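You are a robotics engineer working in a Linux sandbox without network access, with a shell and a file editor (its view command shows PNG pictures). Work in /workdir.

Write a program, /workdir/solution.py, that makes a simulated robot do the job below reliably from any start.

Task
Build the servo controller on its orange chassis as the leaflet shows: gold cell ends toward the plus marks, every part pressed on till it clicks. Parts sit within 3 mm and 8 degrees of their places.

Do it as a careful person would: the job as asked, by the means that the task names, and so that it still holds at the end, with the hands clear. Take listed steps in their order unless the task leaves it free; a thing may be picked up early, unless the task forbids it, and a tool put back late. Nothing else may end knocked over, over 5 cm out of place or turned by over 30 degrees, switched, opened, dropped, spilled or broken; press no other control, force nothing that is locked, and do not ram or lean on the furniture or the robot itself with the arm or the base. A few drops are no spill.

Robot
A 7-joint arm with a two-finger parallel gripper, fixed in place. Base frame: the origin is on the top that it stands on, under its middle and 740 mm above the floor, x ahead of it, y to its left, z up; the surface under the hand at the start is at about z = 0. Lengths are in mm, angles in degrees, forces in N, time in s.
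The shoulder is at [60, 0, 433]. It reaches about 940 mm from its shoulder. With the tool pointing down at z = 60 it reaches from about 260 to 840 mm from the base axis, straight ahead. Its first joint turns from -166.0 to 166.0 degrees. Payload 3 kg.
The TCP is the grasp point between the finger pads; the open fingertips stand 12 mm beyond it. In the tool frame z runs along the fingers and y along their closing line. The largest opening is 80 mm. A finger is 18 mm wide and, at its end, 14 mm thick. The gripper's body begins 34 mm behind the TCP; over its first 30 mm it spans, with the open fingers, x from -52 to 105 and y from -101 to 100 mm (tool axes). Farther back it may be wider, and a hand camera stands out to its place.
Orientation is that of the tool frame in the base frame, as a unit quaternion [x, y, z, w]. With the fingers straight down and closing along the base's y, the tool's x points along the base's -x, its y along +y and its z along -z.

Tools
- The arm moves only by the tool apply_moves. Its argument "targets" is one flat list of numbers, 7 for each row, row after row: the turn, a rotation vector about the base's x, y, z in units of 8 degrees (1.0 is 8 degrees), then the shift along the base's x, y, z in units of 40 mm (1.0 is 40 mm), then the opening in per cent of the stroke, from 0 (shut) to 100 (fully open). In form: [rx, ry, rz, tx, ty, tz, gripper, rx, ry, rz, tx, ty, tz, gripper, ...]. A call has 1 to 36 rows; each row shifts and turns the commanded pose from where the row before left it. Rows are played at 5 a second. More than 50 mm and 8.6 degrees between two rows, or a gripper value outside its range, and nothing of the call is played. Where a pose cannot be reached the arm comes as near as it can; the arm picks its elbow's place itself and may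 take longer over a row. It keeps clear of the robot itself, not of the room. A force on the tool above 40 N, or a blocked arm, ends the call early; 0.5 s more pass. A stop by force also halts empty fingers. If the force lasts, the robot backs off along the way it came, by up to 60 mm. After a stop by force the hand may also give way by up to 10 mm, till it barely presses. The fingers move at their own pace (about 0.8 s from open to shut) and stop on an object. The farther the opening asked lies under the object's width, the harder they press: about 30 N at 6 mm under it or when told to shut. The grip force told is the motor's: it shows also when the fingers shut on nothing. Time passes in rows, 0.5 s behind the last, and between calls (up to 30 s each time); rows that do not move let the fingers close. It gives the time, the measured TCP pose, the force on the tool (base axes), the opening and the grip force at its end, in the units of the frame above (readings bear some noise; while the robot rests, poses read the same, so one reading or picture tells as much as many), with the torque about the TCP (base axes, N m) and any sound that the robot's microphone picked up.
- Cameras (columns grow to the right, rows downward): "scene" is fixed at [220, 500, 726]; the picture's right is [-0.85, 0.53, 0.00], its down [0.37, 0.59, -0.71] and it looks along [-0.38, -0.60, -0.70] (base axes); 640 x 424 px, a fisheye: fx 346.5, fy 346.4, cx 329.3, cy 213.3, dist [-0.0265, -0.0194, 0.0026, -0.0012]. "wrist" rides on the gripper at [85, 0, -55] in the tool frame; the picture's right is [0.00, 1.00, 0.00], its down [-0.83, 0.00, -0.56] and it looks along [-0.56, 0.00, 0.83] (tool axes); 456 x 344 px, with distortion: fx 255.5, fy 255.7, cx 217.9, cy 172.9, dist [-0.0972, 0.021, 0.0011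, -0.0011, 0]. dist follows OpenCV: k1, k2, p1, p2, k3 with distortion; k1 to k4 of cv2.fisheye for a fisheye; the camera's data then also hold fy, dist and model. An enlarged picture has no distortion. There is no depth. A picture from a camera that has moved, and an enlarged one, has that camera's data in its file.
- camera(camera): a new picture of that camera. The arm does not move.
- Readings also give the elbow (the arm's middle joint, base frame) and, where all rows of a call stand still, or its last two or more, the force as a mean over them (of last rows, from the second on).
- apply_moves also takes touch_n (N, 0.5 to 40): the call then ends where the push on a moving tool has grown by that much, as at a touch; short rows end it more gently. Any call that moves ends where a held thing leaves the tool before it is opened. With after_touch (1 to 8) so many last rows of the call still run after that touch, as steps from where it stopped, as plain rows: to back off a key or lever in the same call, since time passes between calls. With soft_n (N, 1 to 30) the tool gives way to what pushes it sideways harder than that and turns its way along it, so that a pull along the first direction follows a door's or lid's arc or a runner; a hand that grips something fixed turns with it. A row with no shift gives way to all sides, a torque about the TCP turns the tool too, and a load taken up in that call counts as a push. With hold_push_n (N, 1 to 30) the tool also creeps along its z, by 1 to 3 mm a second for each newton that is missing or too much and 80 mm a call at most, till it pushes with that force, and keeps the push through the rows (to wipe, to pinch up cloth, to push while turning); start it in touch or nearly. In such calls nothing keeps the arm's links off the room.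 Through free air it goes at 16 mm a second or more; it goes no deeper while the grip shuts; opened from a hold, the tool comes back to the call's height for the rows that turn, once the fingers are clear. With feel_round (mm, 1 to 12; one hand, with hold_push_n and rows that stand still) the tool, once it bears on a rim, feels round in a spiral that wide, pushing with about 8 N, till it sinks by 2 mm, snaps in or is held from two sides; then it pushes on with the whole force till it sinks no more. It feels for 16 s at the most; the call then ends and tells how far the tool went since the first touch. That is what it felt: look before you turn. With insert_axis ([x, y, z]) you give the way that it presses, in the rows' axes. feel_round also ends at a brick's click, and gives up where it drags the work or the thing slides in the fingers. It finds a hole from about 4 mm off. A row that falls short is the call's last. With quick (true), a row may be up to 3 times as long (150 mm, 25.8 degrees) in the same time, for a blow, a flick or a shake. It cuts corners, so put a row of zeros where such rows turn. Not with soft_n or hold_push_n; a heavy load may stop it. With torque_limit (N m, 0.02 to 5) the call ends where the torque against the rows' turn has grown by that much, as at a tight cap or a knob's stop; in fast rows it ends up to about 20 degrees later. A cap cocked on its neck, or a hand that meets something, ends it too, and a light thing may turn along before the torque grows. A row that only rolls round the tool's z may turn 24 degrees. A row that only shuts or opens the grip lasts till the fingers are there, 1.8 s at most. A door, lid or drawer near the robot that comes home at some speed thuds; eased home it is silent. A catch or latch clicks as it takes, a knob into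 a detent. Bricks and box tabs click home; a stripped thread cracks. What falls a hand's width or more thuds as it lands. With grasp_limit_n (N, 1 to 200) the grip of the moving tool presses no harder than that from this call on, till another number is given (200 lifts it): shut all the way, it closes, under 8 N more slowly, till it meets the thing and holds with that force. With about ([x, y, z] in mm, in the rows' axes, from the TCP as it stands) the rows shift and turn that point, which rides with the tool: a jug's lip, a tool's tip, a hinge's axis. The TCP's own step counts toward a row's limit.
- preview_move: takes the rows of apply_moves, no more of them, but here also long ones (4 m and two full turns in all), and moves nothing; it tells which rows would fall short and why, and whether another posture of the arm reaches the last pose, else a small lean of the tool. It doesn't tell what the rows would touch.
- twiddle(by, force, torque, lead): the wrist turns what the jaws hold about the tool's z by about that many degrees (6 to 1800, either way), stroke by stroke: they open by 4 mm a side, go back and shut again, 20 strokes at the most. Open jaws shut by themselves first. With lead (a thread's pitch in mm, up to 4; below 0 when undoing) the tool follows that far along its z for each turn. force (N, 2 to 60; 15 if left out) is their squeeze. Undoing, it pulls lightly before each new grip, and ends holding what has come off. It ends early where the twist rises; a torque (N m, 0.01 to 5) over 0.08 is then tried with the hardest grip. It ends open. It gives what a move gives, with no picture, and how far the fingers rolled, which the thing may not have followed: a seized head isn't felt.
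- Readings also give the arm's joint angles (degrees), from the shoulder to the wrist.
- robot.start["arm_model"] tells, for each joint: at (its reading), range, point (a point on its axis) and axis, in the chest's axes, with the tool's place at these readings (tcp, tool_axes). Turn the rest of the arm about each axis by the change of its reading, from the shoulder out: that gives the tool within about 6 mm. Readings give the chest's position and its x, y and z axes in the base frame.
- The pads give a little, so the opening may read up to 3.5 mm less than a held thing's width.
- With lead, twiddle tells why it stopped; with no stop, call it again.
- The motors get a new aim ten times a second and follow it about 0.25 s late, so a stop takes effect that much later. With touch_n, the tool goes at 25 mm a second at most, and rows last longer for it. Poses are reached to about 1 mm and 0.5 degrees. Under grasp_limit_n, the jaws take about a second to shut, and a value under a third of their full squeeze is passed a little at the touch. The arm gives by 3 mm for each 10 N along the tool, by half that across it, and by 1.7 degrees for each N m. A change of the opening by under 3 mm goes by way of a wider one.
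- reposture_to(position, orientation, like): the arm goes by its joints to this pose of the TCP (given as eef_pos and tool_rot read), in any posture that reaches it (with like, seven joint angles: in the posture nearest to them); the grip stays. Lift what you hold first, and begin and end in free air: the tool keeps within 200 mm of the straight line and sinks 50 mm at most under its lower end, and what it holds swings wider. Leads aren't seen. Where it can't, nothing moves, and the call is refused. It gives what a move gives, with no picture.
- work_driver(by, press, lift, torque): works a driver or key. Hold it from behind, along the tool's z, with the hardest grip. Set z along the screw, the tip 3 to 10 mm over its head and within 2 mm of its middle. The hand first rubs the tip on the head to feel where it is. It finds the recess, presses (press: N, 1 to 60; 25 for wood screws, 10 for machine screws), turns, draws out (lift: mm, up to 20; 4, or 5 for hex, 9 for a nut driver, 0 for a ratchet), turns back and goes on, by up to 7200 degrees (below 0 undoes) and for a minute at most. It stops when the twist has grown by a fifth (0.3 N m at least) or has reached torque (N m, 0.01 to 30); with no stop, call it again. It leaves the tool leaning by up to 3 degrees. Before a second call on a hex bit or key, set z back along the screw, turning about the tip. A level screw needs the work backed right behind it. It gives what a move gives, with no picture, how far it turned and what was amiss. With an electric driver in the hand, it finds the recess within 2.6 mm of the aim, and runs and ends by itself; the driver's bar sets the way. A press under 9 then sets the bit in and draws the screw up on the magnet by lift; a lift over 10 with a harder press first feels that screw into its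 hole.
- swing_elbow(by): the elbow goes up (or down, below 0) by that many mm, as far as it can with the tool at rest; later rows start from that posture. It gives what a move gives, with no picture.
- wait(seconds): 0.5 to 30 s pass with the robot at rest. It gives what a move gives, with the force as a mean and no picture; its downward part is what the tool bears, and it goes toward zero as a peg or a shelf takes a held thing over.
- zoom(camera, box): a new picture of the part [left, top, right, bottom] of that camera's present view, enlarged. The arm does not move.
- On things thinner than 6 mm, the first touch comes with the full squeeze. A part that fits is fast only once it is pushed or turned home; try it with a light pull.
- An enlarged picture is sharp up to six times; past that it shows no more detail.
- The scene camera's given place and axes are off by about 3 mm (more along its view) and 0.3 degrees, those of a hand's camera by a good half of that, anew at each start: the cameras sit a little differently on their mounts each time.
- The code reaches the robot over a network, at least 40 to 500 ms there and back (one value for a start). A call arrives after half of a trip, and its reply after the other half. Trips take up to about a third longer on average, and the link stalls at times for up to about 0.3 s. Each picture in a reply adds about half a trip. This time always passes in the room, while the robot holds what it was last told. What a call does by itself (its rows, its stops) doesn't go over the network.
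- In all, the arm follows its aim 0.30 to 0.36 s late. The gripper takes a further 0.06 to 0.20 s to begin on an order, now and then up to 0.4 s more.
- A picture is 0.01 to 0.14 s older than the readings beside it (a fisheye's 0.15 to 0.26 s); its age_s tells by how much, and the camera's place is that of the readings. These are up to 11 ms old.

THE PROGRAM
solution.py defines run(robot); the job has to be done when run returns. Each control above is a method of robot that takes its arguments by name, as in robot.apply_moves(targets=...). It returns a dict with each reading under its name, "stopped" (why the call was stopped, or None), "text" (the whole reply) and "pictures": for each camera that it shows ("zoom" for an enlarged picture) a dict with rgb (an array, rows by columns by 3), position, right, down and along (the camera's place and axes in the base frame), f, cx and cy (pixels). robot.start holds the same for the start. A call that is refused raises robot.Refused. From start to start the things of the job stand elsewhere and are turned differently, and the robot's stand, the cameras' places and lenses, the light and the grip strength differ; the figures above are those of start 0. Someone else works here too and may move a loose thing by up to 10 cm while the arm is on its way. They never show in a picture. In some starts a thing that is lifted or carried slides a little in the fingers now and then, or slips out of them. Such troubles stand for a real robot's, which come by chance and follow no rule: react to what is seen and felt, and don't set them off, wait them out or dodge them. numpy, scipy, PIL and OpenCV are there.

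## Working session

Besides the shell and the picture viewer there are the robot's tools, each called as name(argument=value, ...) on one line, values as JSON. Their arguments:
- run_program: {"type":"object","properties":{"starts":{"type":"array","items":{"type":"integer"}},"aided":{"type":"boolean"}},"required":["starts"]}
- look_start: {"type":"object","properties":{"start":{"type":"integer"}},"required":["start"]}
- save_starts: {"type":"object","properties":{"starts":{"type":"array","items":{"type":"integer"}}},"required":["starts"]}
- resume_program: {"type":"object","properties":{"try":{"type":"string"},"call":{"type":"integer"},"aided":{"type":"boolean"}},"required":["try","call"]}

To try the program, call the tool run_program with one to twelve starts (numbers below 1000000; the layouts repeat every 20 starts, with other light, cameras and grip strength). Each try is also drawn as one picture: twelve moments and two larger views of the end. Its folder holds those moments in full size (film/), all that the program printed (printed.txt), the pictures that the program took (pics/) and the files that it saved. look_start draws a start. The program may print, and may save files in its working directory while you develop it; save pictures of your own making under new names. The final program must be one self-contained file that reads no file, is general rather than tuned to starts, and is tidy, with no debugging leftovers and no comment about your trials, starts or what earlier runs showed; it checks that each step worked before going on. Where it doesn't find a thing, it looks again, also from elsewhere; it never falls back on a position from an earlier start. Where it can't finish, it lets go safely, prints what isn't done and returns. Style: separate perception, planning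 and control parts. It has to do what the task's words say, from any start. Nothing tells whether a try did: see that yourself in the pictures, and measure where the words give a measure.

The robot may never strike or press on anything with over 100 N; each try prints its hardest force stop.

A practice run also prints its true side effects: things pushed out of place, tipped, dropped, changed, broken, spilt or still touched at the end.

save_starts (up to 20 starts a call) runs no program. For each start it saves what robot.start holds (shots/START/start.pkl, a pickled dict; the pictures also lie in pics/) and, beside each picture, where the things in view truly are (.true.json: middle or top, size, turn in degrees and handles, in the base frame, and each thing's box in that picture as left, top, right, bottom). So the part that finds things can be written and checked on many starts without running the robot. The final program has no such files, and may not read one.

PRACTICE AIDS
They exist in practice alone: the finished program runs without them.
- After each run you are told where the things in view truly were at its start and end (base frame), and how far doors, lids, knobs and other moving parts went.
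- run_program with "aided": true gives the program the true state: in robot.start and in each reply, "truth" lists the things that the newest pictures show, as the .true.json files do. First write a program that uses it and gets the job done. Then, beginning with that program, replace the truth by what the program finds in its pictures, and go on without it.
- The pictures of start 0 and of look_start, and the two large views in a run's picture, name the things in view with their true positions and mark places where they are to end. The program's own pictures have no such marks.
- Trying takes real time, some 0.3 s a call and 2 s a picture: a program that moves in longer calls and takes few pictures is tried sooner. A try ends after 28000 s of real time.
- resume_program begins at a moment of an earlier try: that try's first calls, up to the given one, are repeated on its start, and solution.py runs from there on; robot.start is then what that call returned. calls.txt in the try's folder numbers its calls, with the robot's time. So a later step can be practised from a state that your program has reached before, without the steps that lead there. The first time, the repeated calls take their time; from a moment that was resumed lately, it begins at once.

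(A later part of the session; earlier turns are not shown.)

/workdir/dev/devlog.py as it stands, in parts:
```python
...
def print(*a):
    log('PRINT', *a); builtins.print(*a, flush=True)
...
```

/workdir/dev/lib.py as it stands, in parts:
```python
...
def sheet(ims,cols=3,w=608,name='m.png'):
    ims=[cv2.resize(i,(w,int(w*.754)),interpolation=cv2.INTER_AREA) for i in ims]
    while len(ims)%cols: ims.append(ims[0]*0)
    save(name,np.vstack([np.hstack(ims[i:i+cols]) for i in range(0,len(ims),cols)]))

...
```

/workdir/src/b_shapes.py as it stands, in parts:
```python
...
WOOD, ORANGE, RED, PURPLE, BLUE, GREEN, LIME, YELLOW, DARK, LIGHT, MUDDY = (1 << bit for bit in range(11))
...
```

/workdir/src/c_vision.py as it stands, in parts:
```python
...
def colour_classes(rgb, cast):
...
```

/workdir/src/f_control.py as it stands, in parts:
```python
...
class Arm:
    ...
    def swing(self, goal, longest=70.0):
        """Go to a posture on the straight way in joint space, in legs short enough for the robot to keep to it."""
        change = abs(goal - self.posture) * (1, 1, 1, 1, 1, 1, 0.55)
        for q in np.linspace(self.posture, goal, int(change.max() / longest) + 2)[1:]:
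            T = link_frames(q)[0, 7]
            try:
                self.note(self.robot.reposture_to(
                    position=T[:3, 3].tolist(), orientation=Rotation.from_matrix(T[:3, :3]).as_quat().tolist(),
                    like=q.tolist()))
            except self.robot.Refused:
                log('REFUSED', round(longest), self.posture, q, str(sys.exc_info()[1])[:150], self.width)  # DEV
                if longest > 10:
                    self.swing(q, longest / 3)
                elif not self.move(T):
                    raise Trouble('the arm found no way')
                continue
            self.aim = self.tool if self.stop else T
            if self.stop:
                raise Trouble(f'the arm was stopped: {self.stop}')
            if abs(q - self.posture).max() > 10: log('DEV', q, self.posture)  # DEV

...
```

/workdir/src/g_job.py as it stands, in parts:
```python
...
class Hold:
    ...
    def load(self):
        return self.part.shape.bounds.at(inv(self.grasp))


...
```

run_program(starts=[210,211,212,213,214,215,216,217,218,219])

```text
start 210: the program ran to its end; ended at 1028 s after 723 calls; force stops 1, the hardest at 40 N; side effects: none; picture: runs/066_start210/film.png
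truly, at the start (base frame, mm): main board middle [214.0, 331.0, 26.0], turned 165.0 degrees; display module middle [424.0, 202.0, 9.0], turned -79.0 degrees; driver module middle [365.0, -16.0, 11.0], turned -76.0 degrees; relay middle [344.0, 231.0, 11.0], turned -50.0 degrees; fuse middle [237.0, 196.0, 10.0], turned -13.0 degrees; terminal block middle [405.0, 47.0, 10.0], turned -168.0 degrees; buzzer middle [433.0, 90.0, 9.0], turned 89.0 degrees; lithium cell middle [408.0, -81.0, 9.0], turned 171.0 degrees; controller hood middle [373.0, -251.0, 29.0], turned 63.0 degrees; knob middle [199.0, -242.0, 9.0], turned 147.0 degrees; cell rest middle [195.0, -130.0, 7.0], turned -90.0 degrees; servo controller leaflet middle [586.0, 50.0, 133.0], turned -90.0 degrees
truly, at the end (base frame, mm): main board middle [294.0, 50.0, 49.0], turned -90.0 degrees; display module middle [294.0, 110.0, 42.0], turned -90.0 degrees; driver module middle [294.0, 79.0, 43.0], turned 90.0 degrees; relay middle [294.0, 53.0, 44.0], turned -90.0 degrees; fuse middle [294.0, 31.0, 43.0], turned 90.0 degrees; terminal block middle [294.0, 9.0, 43.0], turned 90.0 degrees; controller hood middle [270.0, 50.0, 52.0], turned -90.0 degrees; knob middle [294.0, -17.0, 74.0], turned 103.0 degrees; cell rest middle [195.0, -130.0, 7.0], turned -90.0 degrees; servo controller leaflet middle [586.0, 50.0, 133.0], turned -90.0 degrees
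truly, parts that move: arm turret turns from -135 (shut) to 45 (open) degrees: -90 at the start, -90 to -90 on the way, -90 at the end; lower arm link turns from -20 (shut) to 40 (open) degrees: 25 at the start, 25 to 25 on the way, 25 at the end; forearm link turns from -30 (shut) to 45 (open) degrees: 25 at the start, 25 to 25 on the way, 25 at the end
The servo controller is built.

start 211: the program ran to its end; ended at 1274 s after 771 calls; force stops 0; side effects: none; picture: runs/066_start211/film.png
truly, at the start (base frame, mm): main board middle [412.0, -173.0, 26.0], turned 59.0 degrees; display module middle [695.0, 46.0, 9.0], turned 14.0 degrees; driver module middle [394.0, 220.0, 11.0], turned -88.0 degrees; relay middle [321.0, 222.0, 11.0], turned 20.0 degrees; fuse middle [569.0, 1.0, 10.0], turned 75.0 degrees; terminal block middle [478.0, 134.0, 10.0], turned 6.0 degrees; buzzer middle [507.0, 94.0, 9.0], turned 105.0 degrees; lithium cell middle [98.0, -255.0, 9.0], turned 118.0 degrees; lithium cell middle [281.0, -145.0, 9.0], turned -129.0 degrees; controller hood middle [209.0, -363.0, 29.0], turned -142.0 degrees; knob middle [175.0, -219.0, 9.0], turned -160.0 degrees; thumb nut middle [612.0, 329.0, 7.0], turned -135.0 degrees; index pin middle [658.0, 382.0, 33.0], turned -135.0 degrees; joint servo middle [680.0, 281.0, 16.0], turned 51.0 degrees; pin stand middle [658.0, 382.0, 11.0], turned -135.0 degrees
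truly, at the end (base frame, mm): main board middle [385.0, -31.0, 49.0], turned -135.0 degrees; display module middle [427.0, 11.0, 42.0], turned 45.0 degrees; driver module middle [405.0, -11.0, 43.0], turned -135.0 degrees; relay middle [387.0, -29.0, 44.0], turned 45.0 degrees; fuse middle [371.0, -45.0, 43.0], turned 45.0 degrees; terminal block middle [356.0, -60.0, 43.0], turned 45.0 degrees; controller hood middle [368.0, -14.0, 52.0], turned -135.0 degrees; knob middle [337.0, -79.0, 74.0], turned 56.0 degrees; cell rest middle [187.0, -88.0, 7.0], turned -135.0 degrees; servo controller leaflet middle [591.0, -238.0, 133.0], turned -135.0 degrees
The servo controller is built.

start 212: the program ran to its end; ended at 1456 s after 885 calls; force stops 0; side effects: none; picture: runs/066_start212/film.png
truly, at the start (base frame, mm): main board middle [628.0, 77.0, 26.0], turned 152.0 degrees; display module middle [349.0, 164.0, 9.0], turned -82.0 degrees; driver module middle [284.0, 65.0, 11.0], turned -29.0 degrees; relay middle [490.0, -66.0, 11.0], turned 170.0 degrees; fuse middle [449.0, -6.0, 10.0], turned -55.0 degrees; terminal block middle [542.0, -76.0, 10.0], turned -158.0 degrees; buzzer middle [441.0, 55.0, 9.0], turned 161.0 degrees; lithium cell middle [46.0, -215.0, 9.0], turned -177.0 degrees; controller hood middle [146.0, -420.0, 29.0], turned 110.0 degrees; knob middle [-5.0, -294.0, 9.0], turned 99.0 degrees; servo controller leaflet middle [520.0, -308.0, 133.0], turned -135.0 degrees; cell rest middle [117.0, -159.0, 7.0], turned -135.0 degrees
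truly, at the end (base frame, mm): main board middle [314.0, -102.0, 49.0], turned -135.0 degrees; display module middle [356.0, -60.0, 42.0], turned -135.0 degrees; driver module middle [334.0, -81.0, 43.0], turned -135.0 degrees; relay middle [316.0, -100.0, 44.0], turned -135.0 degrees; fuse middle [300.0, -115.0, 43.0], turned 45.0 degrees; terminal block middle [285.0, -131.0, 43.0], turned -135.0 degrees; controller hood middle [297.0, -85.0, 52.0], turned -135.0 degrees; knob middle [266.0, -149.0, 74.0], turned -38.0 degrees; cell rest middle [117.0, -159.0, 7.0], turned -135.0 degrees; servo controller leaflet middle [520.0, -308.0, 133.0], turned -135.0 degrees
truly, parts that move: lower arm link turns from -20 (shut) to 40 (open) degrees: 25 at the start, 25 to 25 on the way, 25 at the end; forearm link turns from -30 (shut) to 45 (open) degrees: 25 at the start, 25 to 25 on the way, 25 at the end; arm turret turns from -135 (shut) to 45 (open) degrees: -90 at the start, -90 to -90 on the way, -90 at the end
Trouble with the display module: the arm was stopped: the held thing left the tool; the commanded pose is now the measured one.
The display module is no longer in the fingers.
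Could not look at [664. 269.]: there is no clear way for the arm
The relay is not where it was.
The servo controller is built.

start 213: the program ran to its end; ended at 930 s after 659 calls; force stops 0; side effects: none; picture: runs/066_start213/film.png
truly, at the start (base frame, mm): main board middle [410.0, 362.0, 26.0], turned -104.0 degrees; display module middle [313.0, 414.0, 9.0], turned 41.0 degrees; driver module middle [361.0, 180.0, 11.0], turned 172.0 degrees; relay middle [231.0, 325.0, 11.0], turned -140.0 degrees; fuse middle [40.0, 319.0, 10.0], turned 98.0 degrees; terminal block middle [117.0, 302.0, 10.0], turned -169.0 degrees; buzzer middle [289.0, 465.0, 9.0], turned 53.0 degrees; lithium cell middle [450.0, 81.0, 9.0], turned -103.0 degrees; lithium cell middle [397.0, 112.0, 9.0], turned -87.0 degrees; controller hood middle [356.0, -136.0, 29.0], turned -96.0 degrees; servo controller leaflet middle [592.0, 109.0, 133.0], turned -92.0 degrees; joint servo middle [282.0, 580.0, 16.0], turned 96.0 degrees; thumb nut middle [200.0, 565.0, 7.0], turned -90.0 degrees; counterweight middle [365.0, 625.0, 7.0], turned -90.0 degrees; cell rest middle [195.0, -30.0, 7.0], turned -90.0 degrees; index pin middle [195.0, 635.0, 33.0], turned -90.0 degrees
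truly, at the end (base frame, mm): main board middle [294.0, 150.0, 49.0], turned -90.0 degrees; display module middle [294.0, 210.0, 42.0], turned 90.0 degrees; driver module middle [294.0, 179.0, 43.0], turned -90.0 degrees; relay middle [294.0, 153.0, 44.0], turned -90.0 degrees; fuse middle [294.0, 131.0, 43.0], turned 90.0 degrees; terminal block middle [294.0, 109.0, 43.0], turned 90.0 degrees; controller hood middle [270.0, 150.0, 52.0], turned -90.0 degrees; knob middle [294.0, 83.0, 74.0], turned -18.0 degrees; cell rest middle [195.0, -30.0, 7.0], turned -90.0 degrees; servo controller leaflet middle [592.0, 109.0, 133.0], turned -92.0 degrees
Trouble with the main board: the arm was stopped: the held thing left the tool; the commanded pose is now the measured one.
The main board is no longer in the fingers.
The servo controller is built.

start 214: the program ran to its end; ended at 1552 s after 833 calls; force stops 0; side effects: none; picture: runs/066_start214/film.png
truly, at the start (base frame, mm): main board middle [341.0, 471.0, 26.0], turned 94.0 degrees; display module middle [170.0, 320.0, 9.0], turned 102.0 degrees; driver module middle [447.0, 138.0, 11.0], turned 62.0 degrees; relay middle [338.0, 347.0, 11.0], turned 29.0 degrees; fuse middle [430.0, 192.0, 10.0], turned -81.0 degrees; terminal block middle [290.0, 288.0, 10.0], turned 7.0 degrees; buzzer middle [372.0, 276.0, 9.0], turned -168.0 degrees; lithium cell middle [314.0, -231.0, 9.0], turned 90.0 degrees; lithium cell middle [472.0, -177.0, 9.0], turned -41.0 degrees; controller hood middle [365.0, -33.0, 29.0], turned -175.0 degrees; knob middle [337.0, -162.0, 9.0], turned -4.0 degrees; joint servo middle [282.0, 580.0, 16.0], turned 96.0 degrees; thumb nut middle [200.0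, 565.0, 7.0], turned -90.0 degrees; counterweight middle [365.0, 625.0, 7.0], turned -90.0 degrees; index pin middle [195.0, 635.0, 33.0], turned -90.0 degrees; joint servo middle [278.0, 645.0, 16.0], turned -84.0 degrees
truly, at the end (base frame, mm): main board middle [294.0, 150.0, 49.0], turned -90.0 degrees; display module middle [294.0, 210.0, 42.0], turned 90.0 degrees; driver module middle [294.0, 179.0, 43.0], turned 90.0 degrees; relay middle [294.0, 153.0, 44.0], turned 90.0 degrees; fuse middle [294.0, 131.0, 43.0], turned 90.0 degrees; terminal block middle [294.0, 109.0, 43.0], turned 90.0 degrees; controller hood middle [270.0, 150.0, 52.0], turned -90.0 degrees; knob middle [294.0, 83.0, 74.0], turned -66.0 degrees; cell rest middle [195.0, -30.0, 7.0], turned -90.0 degrees; servo controller leaflet middle [592.0, 146.0, 133.0], turned -92.0 degrees
truly, parts that move: lower arm link turns from -20 (shut) to 40 (open) degrees: 25 at the start, 25 to 25 on the way, 25 at the end; forearm link turns from -30 (shut) to 45 (open) degrees: 25 at the start, 25 to 25 on the way, 25 at the end
Could not look at [260. 149.]: there is no clear way for the arm
Trouble with the terminal block: the arm was stopped: the held thing left the tool; the commanded pose is now the measured one.
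The terminal block is no longer in the fingers.
Trouble with the buzzer: the arm was stopped: stopped in row 3: the held thing left the tool; the commanded pose is now the measured one.
The buzzer is no longer in the fingers.
The servo controller is built.

start 215: the program ran to its end; ended at 1137 s after 707 calls; force stops 1, the hardest at 40 N; side effects: none; picture: runs/066_start215/film.png
truly, at the start (base frame, mm): main board middle [370.0, 119.0, 26.0], turned 67.0 degrees; display module middle [387.0, -33.0, 9.0], turned -67.0 degrees; driver module middle [232.0, 161.0, 11.0], turned -45.0 degrees; relay middle [168.0, 11.0, 11.0], turned 24.0 degrees; fuse middle [433.0, -234.0, 10.0], turned -85.0 degrees; terminal block middle [287.0, 26.0, 10.0], turned -12.0 degrees; buzzer middle [396.0, -106.0, 9.0], turned -52.0 degrees; lithium cell middle [351.0, -313.0, 9.0], turned 40.0 degrees; lithium cell middle [99.0, -240.0, 13.0], turned 90.0 degrees; controller hood middle [360.0, -516.0, 29.0], turned 20.0 degrees; knob middle [157.0, -462.0, 9.0], turned 7.0 degrees; joint servo middle [282.0, 280.0, 16.0], turned 96.0 degrees; counterweight middle [365.0, 325.0, 7.0], turned -90.0 degrees; servo controller leaflet middle [589.0, -159.0, 133.0], turned -90.0 degrees; joint servo middle [278.0, 345.0, 16.0], turned -84.0 degrees; thumb nut middle [200.0, 265.0, 7.0], turned -90.0 degrees
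truly, at the end (base frame, mm): main board middle [294.0, -150.0, 49.0], turned -90.0 degrees; driver module middle [294.0, -121.0, 43.0], turned -90.0 degrees; relay middle [294.0, -147.0, 44.0], turned 90.0 degrees; fuse middle [294.0, -169.0, 43.0], turned 90.0 degrees; terminal block middle [294.0, -191.0, 43.0], turned -90.0 degrees; controller hood middle [270.0, -150.0, 52.0], turned -90.0 degrees; knob middle [294.0, -217.0, 74.0], turned -79.0 degrees; cell rest middle [75.0, -240.0, 7.0], turned -90.0 degrees; servo controller leaflet middle [589.0, -159.0, 133.0], turned -90.0 degrees
truly, parts that move: forearm link turns from -30 (shut) to 45 (open) degrees: 25 at the start, 25 to 25 on the way, 25 at the end; lower arm link turns from -20 (shut) to 40 (open) degrees: 25 at the start, 25 to 25 on the way, 25 at the end; arm turret turns from -135 (shut) to 45 (open) degrees: -90 at the start, -90 to -90 on the way, -90 at the end
The servo controller is built.

start 216: the program ran to its end; ended at 809 s after 275 calls; force stops 0; side effects: none; picture: runs/066_start216/film.png
truly, at the start (base frame, mm): main board middle [403.0, 367.0, 26.0], turned 3.0 degrees; display module middle [320.0, 232.0, 9.0], turned 144.0 degrees; driver module middle [417.0, 91.0, 11.0], turned -164.0 degrees; relay middle [113.0, 259.0, 11.0], turned 79.0 degrees; fuse middle [209.0, 182.0, 10.0], turned -165.0 degrees; terminal block middle [440.0, 186.0, 10.0], turned -1.0 degrees; buzzer middle [290.0, 302.0, 9.0], turned -6.0 degrees; lithium cell middle [204.0, -114.0, 13.0], turned -89.0 degrees; lithium cell middle [344.0, -125.0, 9.0], turned -9.0 degrees; controller hood middle [379.0, -319.0, 29.0], turned -120.0 degrees; knob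 middle [133.0, -185.0, 9.0], turned 15.0 degrees; joint servo middle [282.0, 480.0, 16.0], turned 96.0 degrees; thumb nut middle [200.0, 465.0, 7.0], turned -90.0 degrees; index pin middle [195.0, 535.0, 33.0], turned -90.0 degrees; joint servo middle [278.0, 545.0, 16.0], turned -84.0 degrees; counterweight middle [365.0, 525.0, 7.0], turned -90.0 degrees
truly, at the end (base frame, mm): main board middle [378.0, 50.0, 26.0], turned -92.0 degrees; display module middle [320.0, 232.0, 9.0], turned 144.0 degrees; driver module middle [434.0, 85.0, 11.0], turned 134.0 degrees; relay middle [113.0, 259.0, 11.0], turned 79.0 degrees; fuse middle [209.0, 182.0, 10.0], turned -165.0 degrees; terminal block middle [440.0, 186.0, 10.0], turned -1.0 degrees; buzzer middle [290.0, 302.0, 9.0], turned -6.0 degrees; lithium cell middle [204.0, -114.0, 13.0], turned -89.0 degrees; lithium cell middle [344.0, -125.0, 9.0], turned -9.0 degrees; controller hood middle [379.0, -319.0, 29.0], turned -120.0 degrees; knob middle [133.0, -185.0, 9.0], turned 15.0 degrees; servo controller leaflet middle [587.0, 84.0, 133.0], turned -92.0 degrees
Could not look at [260.  50.]: there is no clear way for the arm
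Could not look at [260.  50.]: there is no clear way for the arm
Trouble with the main board: the arm was stopped: the held thing left the tool; the commanded pose is now the measured one.
The main board is no longer in the fingers.
Trouble with the main board: there is no room to take it.
Trouble with the main board: there is no room to take it.
Trouble with the main board: there is no room to take it.
Trouble with the main board: there is no room to take it.
Trouble with the main board: there is no room to take it.
Trouble with the main board: there is no room to take it.
Trouble with the main board: there is no room to take it.
Trouble with the main board: there is no room to take it.
Trouble with the main board: there is no room to take it.
Trouble with the main board: there is no room to take it.
Trouble with the main board: there is no room to take it.
Trouble with the main board: there is no room to take it.
Trouble with the main board: there is no room to take it.
Trouble with the main board: there is no room to take it.
Trouble with the main board: there is no room to take it.
Giving up: the main board would not go on.
Not fitted: main board, display module, driver module, relay, fuse, terminal block, buzzer, first cell, second cell, hood, knob.

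start 217: the program ran to its end; ended at 1041 s after 710 calls; force stops 0; side effects: none; picture: runs/066_start217/film.png
truly, at the start (base frame, mm): main board middle [437.0, 540.0, 26.0], turned 90.0 degrees; display module middle [365.0, 274.0, 9.0], turned -13.0 degrees; driver module middle [289.0, 482.0, 11.0], turned -12.0 degrees; relay middle [369.0, 517.0, 11.0], turned 5.0 degrees; fuse middle [402.0, 137.0, 10.0], turned 49.0 degrees; terminal block middle [401.0, 382.0, 10.0], turned -150.0 degrees; buzzer middle [425.0, 333.0, 9.0], turned -50.0 degrees; lithium cell middle [277.0, 92.0, 9.0], turned -167.0 degrees; lithium cell middle [396.0, 179.0, 9.0], turned 5.0 degrees; controller hood middle [457.0, -90.0, 29.0], turned -104.0 degrees; knob middle [323.0, 31.0, 9.0], turned 16.0 degrees; servo controller leaflet middle [586.0, 250.0, 133.0], turned -90.0 degrees; cell rest middle [195.0, 70.0, 7.0], turned -90.0 degrees; thumb nut middle [200.0, 665.0, 7.0], turned -90.0 degrees; joint servo middle [282.0, 680.0, 16.0], turned 96.0 degrees
truly, at the end (base frame, mm): main board middle [294.0, 250.0, 49.0], turned -90.0 degrees; display module middle [294.0, 310.0, 42.0], turned 90.0 degrees; driver module middle [294.0, 279.0, 43.0], turned -90.0 degrees; relay middle [294.0, 253.0, 44.0], turned 90.0 degrees; fuse middle [294.0, 231.0, 43.0], turned 90.0 degrees; terminal block middle [294.0, 209.0, 43.0], turned -90.0 degrees; controller hood middle [270.0, 250.0, 52.0], turned -90.0 degrees; knob middle [294.0, 183.0, 74.0], turned -88.0 degrees; cell rest middle [195.0, 70.0, 7.0], turned -90.0 degrees; servo controller leaflet middle [586.0, 250.0, 133.0], turned -90.0 degrees
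Could not look at [ 119. -335.]: there is no clear way for the arm
Could not look at [423. 537.]: there is no clear way for the arm
Could not look at [423. 537.]: there is no clear way for the arm
The servo controller is built.

start 218: the program ran to its end; ended at 1106 s after 707 calls; force stops 0; side effects: none; picture: runs/066_start218/film.png
truly, at the start (base frame, mm): main board middle [677.0, 233.0, 26.0], turned -143.0 degrees; display module middle [447.0, 277.0, 9.0], turned -33.0 degrees; driver module middle [443.0, 417.0, 11.0], turned 49.0 degrees; relay middle [500.0, 43.0, 11.0], turned 34.0 degrees; fuse middle [436.0, 214.0, 10.0], turned 52.0 degrees; terminal block middle [418.0, -75.0, 10.0], turned 113.0 degrees; buzzer middle [560.0, 113.0, 9.0], turned 4.0 degrees; lithium cell middle [193.0, -1.0, 13.0], turned -142.0 degrees; lithium cell middle [282.0, -81.0, 9.0], turned -158.0 degrees; controller hood middle [214.0, -286.0, 29.0], turned -69.0 degrees; knob middle [373.0, -125.0, 9.0], turned -88.0 degrees; servo controller leaflet middle [592.0, -176.0, 133.0], turned -133.0 degrees; cell rest middle [208.0, -20.0, 7.0], turned -142.0 degrees; joint servo middle [680.0, 352.0, 16.0], turned 51.0 degrees
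truly, at the end (base frame, mm): main board middle [385.0, 40.0, 49.0], turned -135.0 degrees; display module middle [427.0, 82.0, 42.0], turned -135.0 degrees; driver module middle [405.0, 60.0, 43.0], turned 45.0 degrees; relay middle [387.0, 42.0, 44.0], turned 45.0 degrees; fuse middle [371.0, 26.0, 43.0], turned 46.0 degrees; terminal block middle [356.0, 10.0, 43.0], turned 45.0 degrees; controller hood middle [368.0, 56.0, 52.0], turned -135.0 degrees; knob middle [337.0, -8.0, 74.0], turned 124.0 degrees; cell rest middle [204.0, -22.0, 7.0], turned -156.0 degrees; servo controller leaflet middle [592.0, -176.0, 133.0], turned -133.0 degrees
The servo controller is built.

start 219: the program ran to its end; ended at 1093 s after 689 calls; force stops 0; side effects: none; picture: runs/066_start219/film.png
truly, at the start (base frame, mm): main board middle [665.0, -37.0, 26.0], turned -126.0 degrees; display module middle [474.0, -105.0, 9.0], turned -159.0 degrees; driver module middle [399.0, 32.0, 11.0], turned -116.0 degrees; relay middle [503.0, -13.0, 11.0], turned 119.0 degrees; terminal block middle [541.0, 162.0, 10.0], turned 72.0 degrees; buzzer middle [402.0, 98.0, 9.0], turned 24.0 degrees; lithium cell middle [333.0, -208.0, 9.0], turned -29.0 degrees; lithium cell middle [88.0, -255.0, 9.0], turned 35.0 degrees; controller hood middle [199.0, -358.0, 29.0], turned 37.0 degrees; knob middle [21.0, -340.0, 9.0], turned -84.0 degrees; servo controller leaflet middle [494.0, -332.0, 133.0], turned -134.0 degrees
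truly, at the end (base frame, mm): main board middle [314.0, -102.0, 49.0], turned -135.0 degrees; display module middle [356.0, -59.0, 42.0], turned -135.0 degrees; driver module middle [334.0, -81.0, 43.0], turned -135.0 degrees; relay middle [316.0, -100.0, 44.0], turned 45.0 degrees; fuse middle [300.0, -115.0, 43.0], turned 45.0 degrees; terminal block middle [285.0, -131.0, 43.0], turned 45.0 degrees; controller hood middle [297.0, -85.0, 52.0], turned -135.0 degrees; knob middle [267.0, -149.0, 74.0], turned 146.0 degrees; cell rest middle [117.0, -159.0, 7.0], turned -135.0 degrees; servo controller leaflet middle [494.0, -332.0, 133.0], turned -134.0 degrees
truly, parts that move: forearm link turns from -30 (shut) to 45 (open) degrees: 25 at the start, 25 to 25 on the way, 25 at the end; arm turret turns from -135 (shut) to 45 (open) degrees: -90 at the start, -90 to -90 on the way, -90 at the end
The servo controller is built.
```

View /workdir/runs/066_start216/film.png

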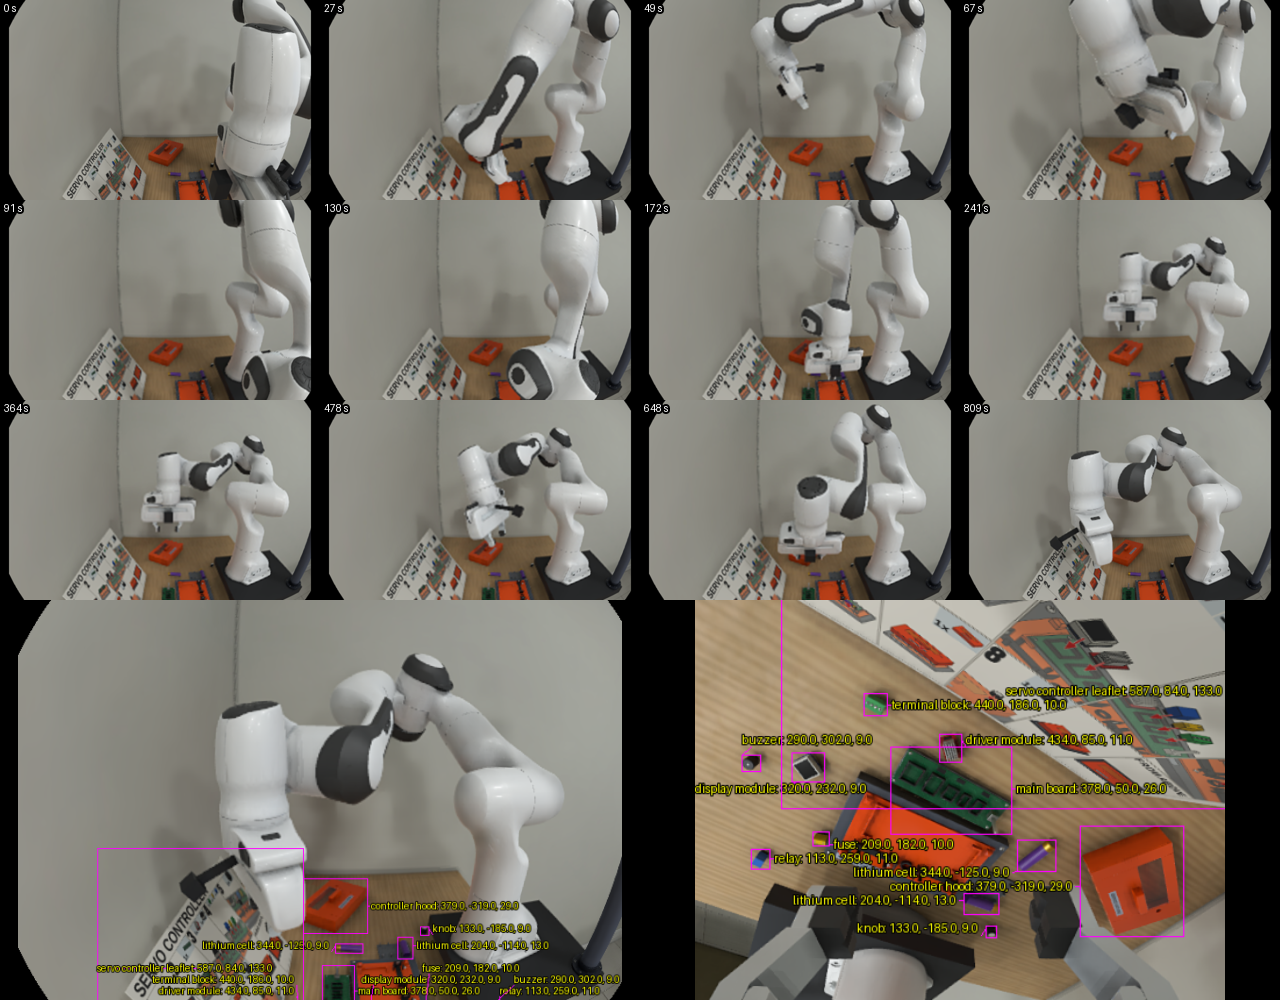

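```bash
cd /workdir/dev; export OMP_NUM_THREADS=1 PYTHONPATH=.:$PYTHONPATH; cat > open_lid.py <<'E'
"""usage: open_lid.py batch  -> m.png: the last enlarged picture of the open chassis in each try"""
from lib import *
ims=[]
for d in sorted(glob.glob(f'/workdir/runs/{sys.argv[1]}_*')):
    best=None
    for f in sorted(glob.glob(d+'/pics/*_zoom.png'),key=lambda f:-int(f.split('/')[-1].split('_')[0])):
        c=load(f); cl=colour_classes(c['rgb'],(0,0))
        if abs(c['position'][2]-282.6)<6 and ((cl&PURPLE)>0).mean()>.01 and ((cl&ORANGE)>0).mean()>.02: best=c;break
    if best is None: print(d,'none'); continue
    im=best['rgb'].copy(); cv2.putText(im,d.split('start')[-1],(8,30),0,1,(255,255,0),2); ims.append(im); print(f)
sheet(ims,3,600)
E
python open_lid.py 066
```

```text
/workdir/runs/066_start210/pics/675_zoom.png
/workdir/runs/066_start211/pics/725_zoom.png
/workdir/runs/066_start212/pics/860_zoom.png
/workdir/runs/066_start213/pics/615_zoom.png
/workdir/runs/066_start214/pics/802_zoom.png
/workdir/runs/066_start215/pics/664_zoom.png
/workdir/runs/066_start216 none
/workdir/runs/066_start217/pics/663_zoom.png
/workdir/runs/066_start218/pics/579_zoom.png
/workdir/runs/066_start219/pics/648_zoom.png
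```

View /workdir/dev/m.png

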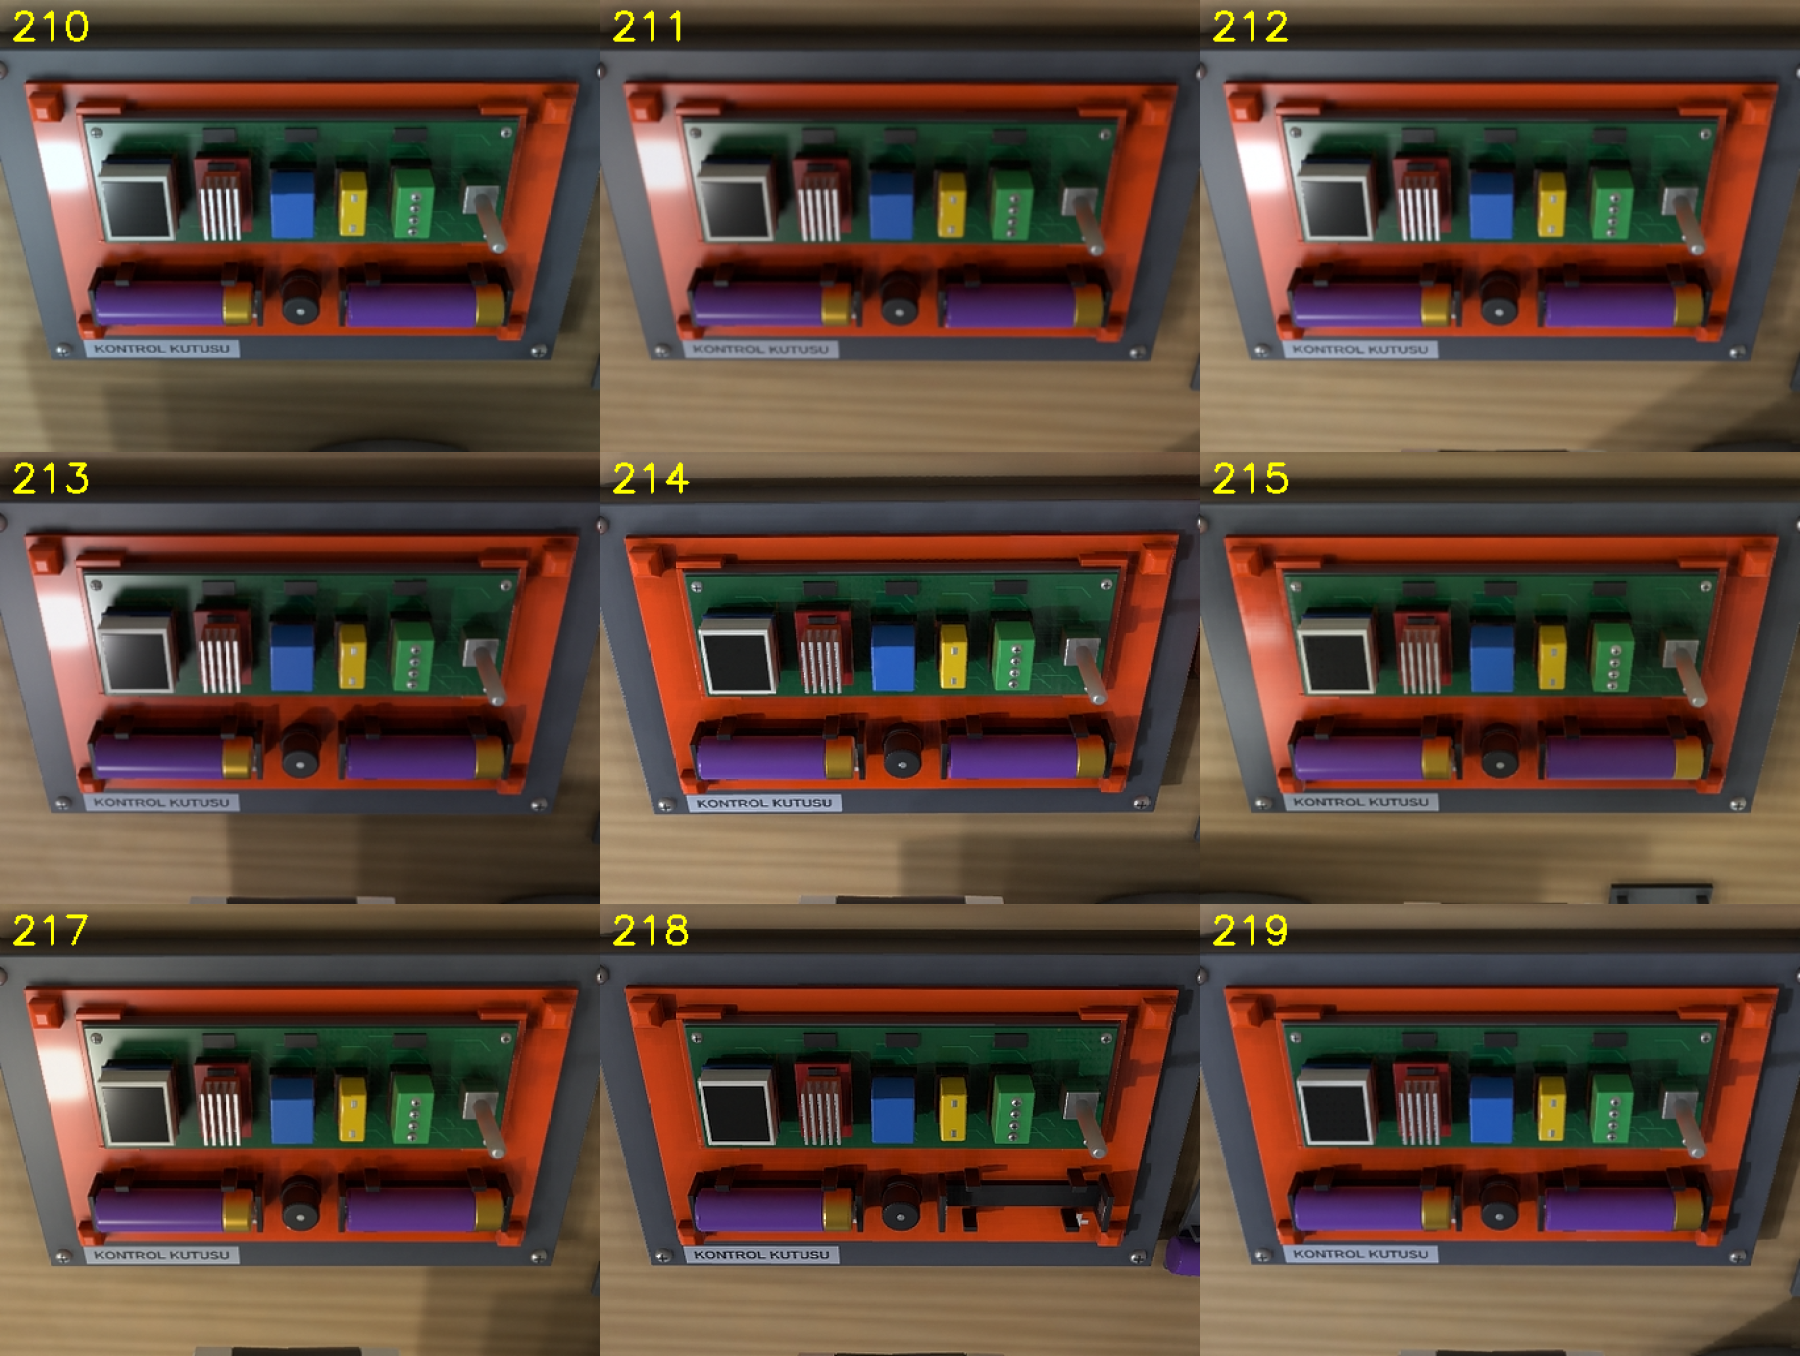

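```bash
cd /workdir; cp -r src src_bak12; cd dev; export OMP_NUM_THREADS=1 PYTHONPATH=.:$PYTHONPATH; cat drops.py; python - <<'E'
from lib import *
fs=[f for f in sorted(glob.glob('/workdir/runs/066_start218/pics/*_zoom.png')) if int(f.split('/')[-1][:3])>579]
ims=[]
for f in fs:
    c=load(f); print(f[-12:],c['position']); ims.append(c['rgb'])
sheet(ims,4,450)
E
```

```text
DROP_SEED, DROP_LOW, DROP_PARTS = 0, 0.3, None
TRIES = 8
_way_in = Fitter.find_way_in
DROPPED = set()
def dropping(self, part, goal):
    if part.name in DROPPED or (DROP_PARTS and part.name not in DROP_PARTS):
        return _way_in(self, part, goal)
    DROPPED.add(part.name)
    arm, rng = self.arm, np.random.default_rng([DROP_SEED, len(DROPPED), int(abs(goal[0, 3]))])
    if rng.random() < DROP_LOW:
        arm.move(shifted(goal, *rng.normal(0, 1.2, 2), LINE_UP - rng.uniform(0, 4)), touch_n=3); mode = 'low'
        arm.move(opening=arm.width + 5, rests=2)
    else:
        arm.move(shifted(goal, z=HOVER)); mode = 'high'
        hand = HAND_BODY + fingers(arm.width + 8) + self.hold.load
        for _ in range(200):
            T = shifted(goal, *rng.normal(0, 75, 2), HOVER + rng.uniform(-5, 25)) @ twist(np.r_[0, 0, 0, rng.normal(0, 9, 3)])
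            if hand.gap(T, self.bench.room() + PEDESTAL)[0] > 12 and len(postures_for(T)) and norm(postures_for(T) - arm.posture, axis=1).min() < 45 and norm(T[:2, 3] - (60, 0)) > norm(goal[:2, 3] - (60, 0)) - 15: break
        else: T = arm.aim
        arm.move(T, step=15, touch_n=5)
        arm.move(shifted(arm.aim, *unit(goal[:2, 3] - T[:2, 3]) * 18), opening=arm.width + 8, step=6)
    log('DROP', part.name, mode, carry(inv(self.bench.chassis), arm.tool[:3, 3]))
    arm.move(opening=0, rests=3)
    raise Trouble('dropped on purpose')
Fitter.find_way_in = dropping
_fit = Fitter.fit
def fit(self, part):
    try: _fit(self, part)
    except Trouble as t:
        print('GAVE UP', t); self.recover(); self.scout.dump()
        if part.shape is BOARD: raise
        self.bench.parts = [p for p in self.bench.parts if p is not part]
Fitter.fit = fit
586_zoom.png [315.2  54.3 109.3]
589_zoom.png [303.   46.4  67.6]
595_zoom.png [292.3  43.2  38.6]
610_zoom.png [297.  349.5 149.9]
616_zoom.png [362.2 193.4 149.3]
619_zoom.png [362.3 193.3 105. ]
625_zoom.png [362.  194.1  74.6]
664_zoom.png [322.9 101.8 326.8]
670_zoom.png [ 184.5 -219.8  191.5]
673_zoom.png [ 183.3 -214.2  147.9]
679_zoom.png [ 182.8 -213.8  115.8]
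722_zoom.png [ 443.2 -175.1  145.1]
725_zoom.png [ 446.6 -173.2  102.1]
731_zoom.png [ 446.6 -169.3   71.1]
```

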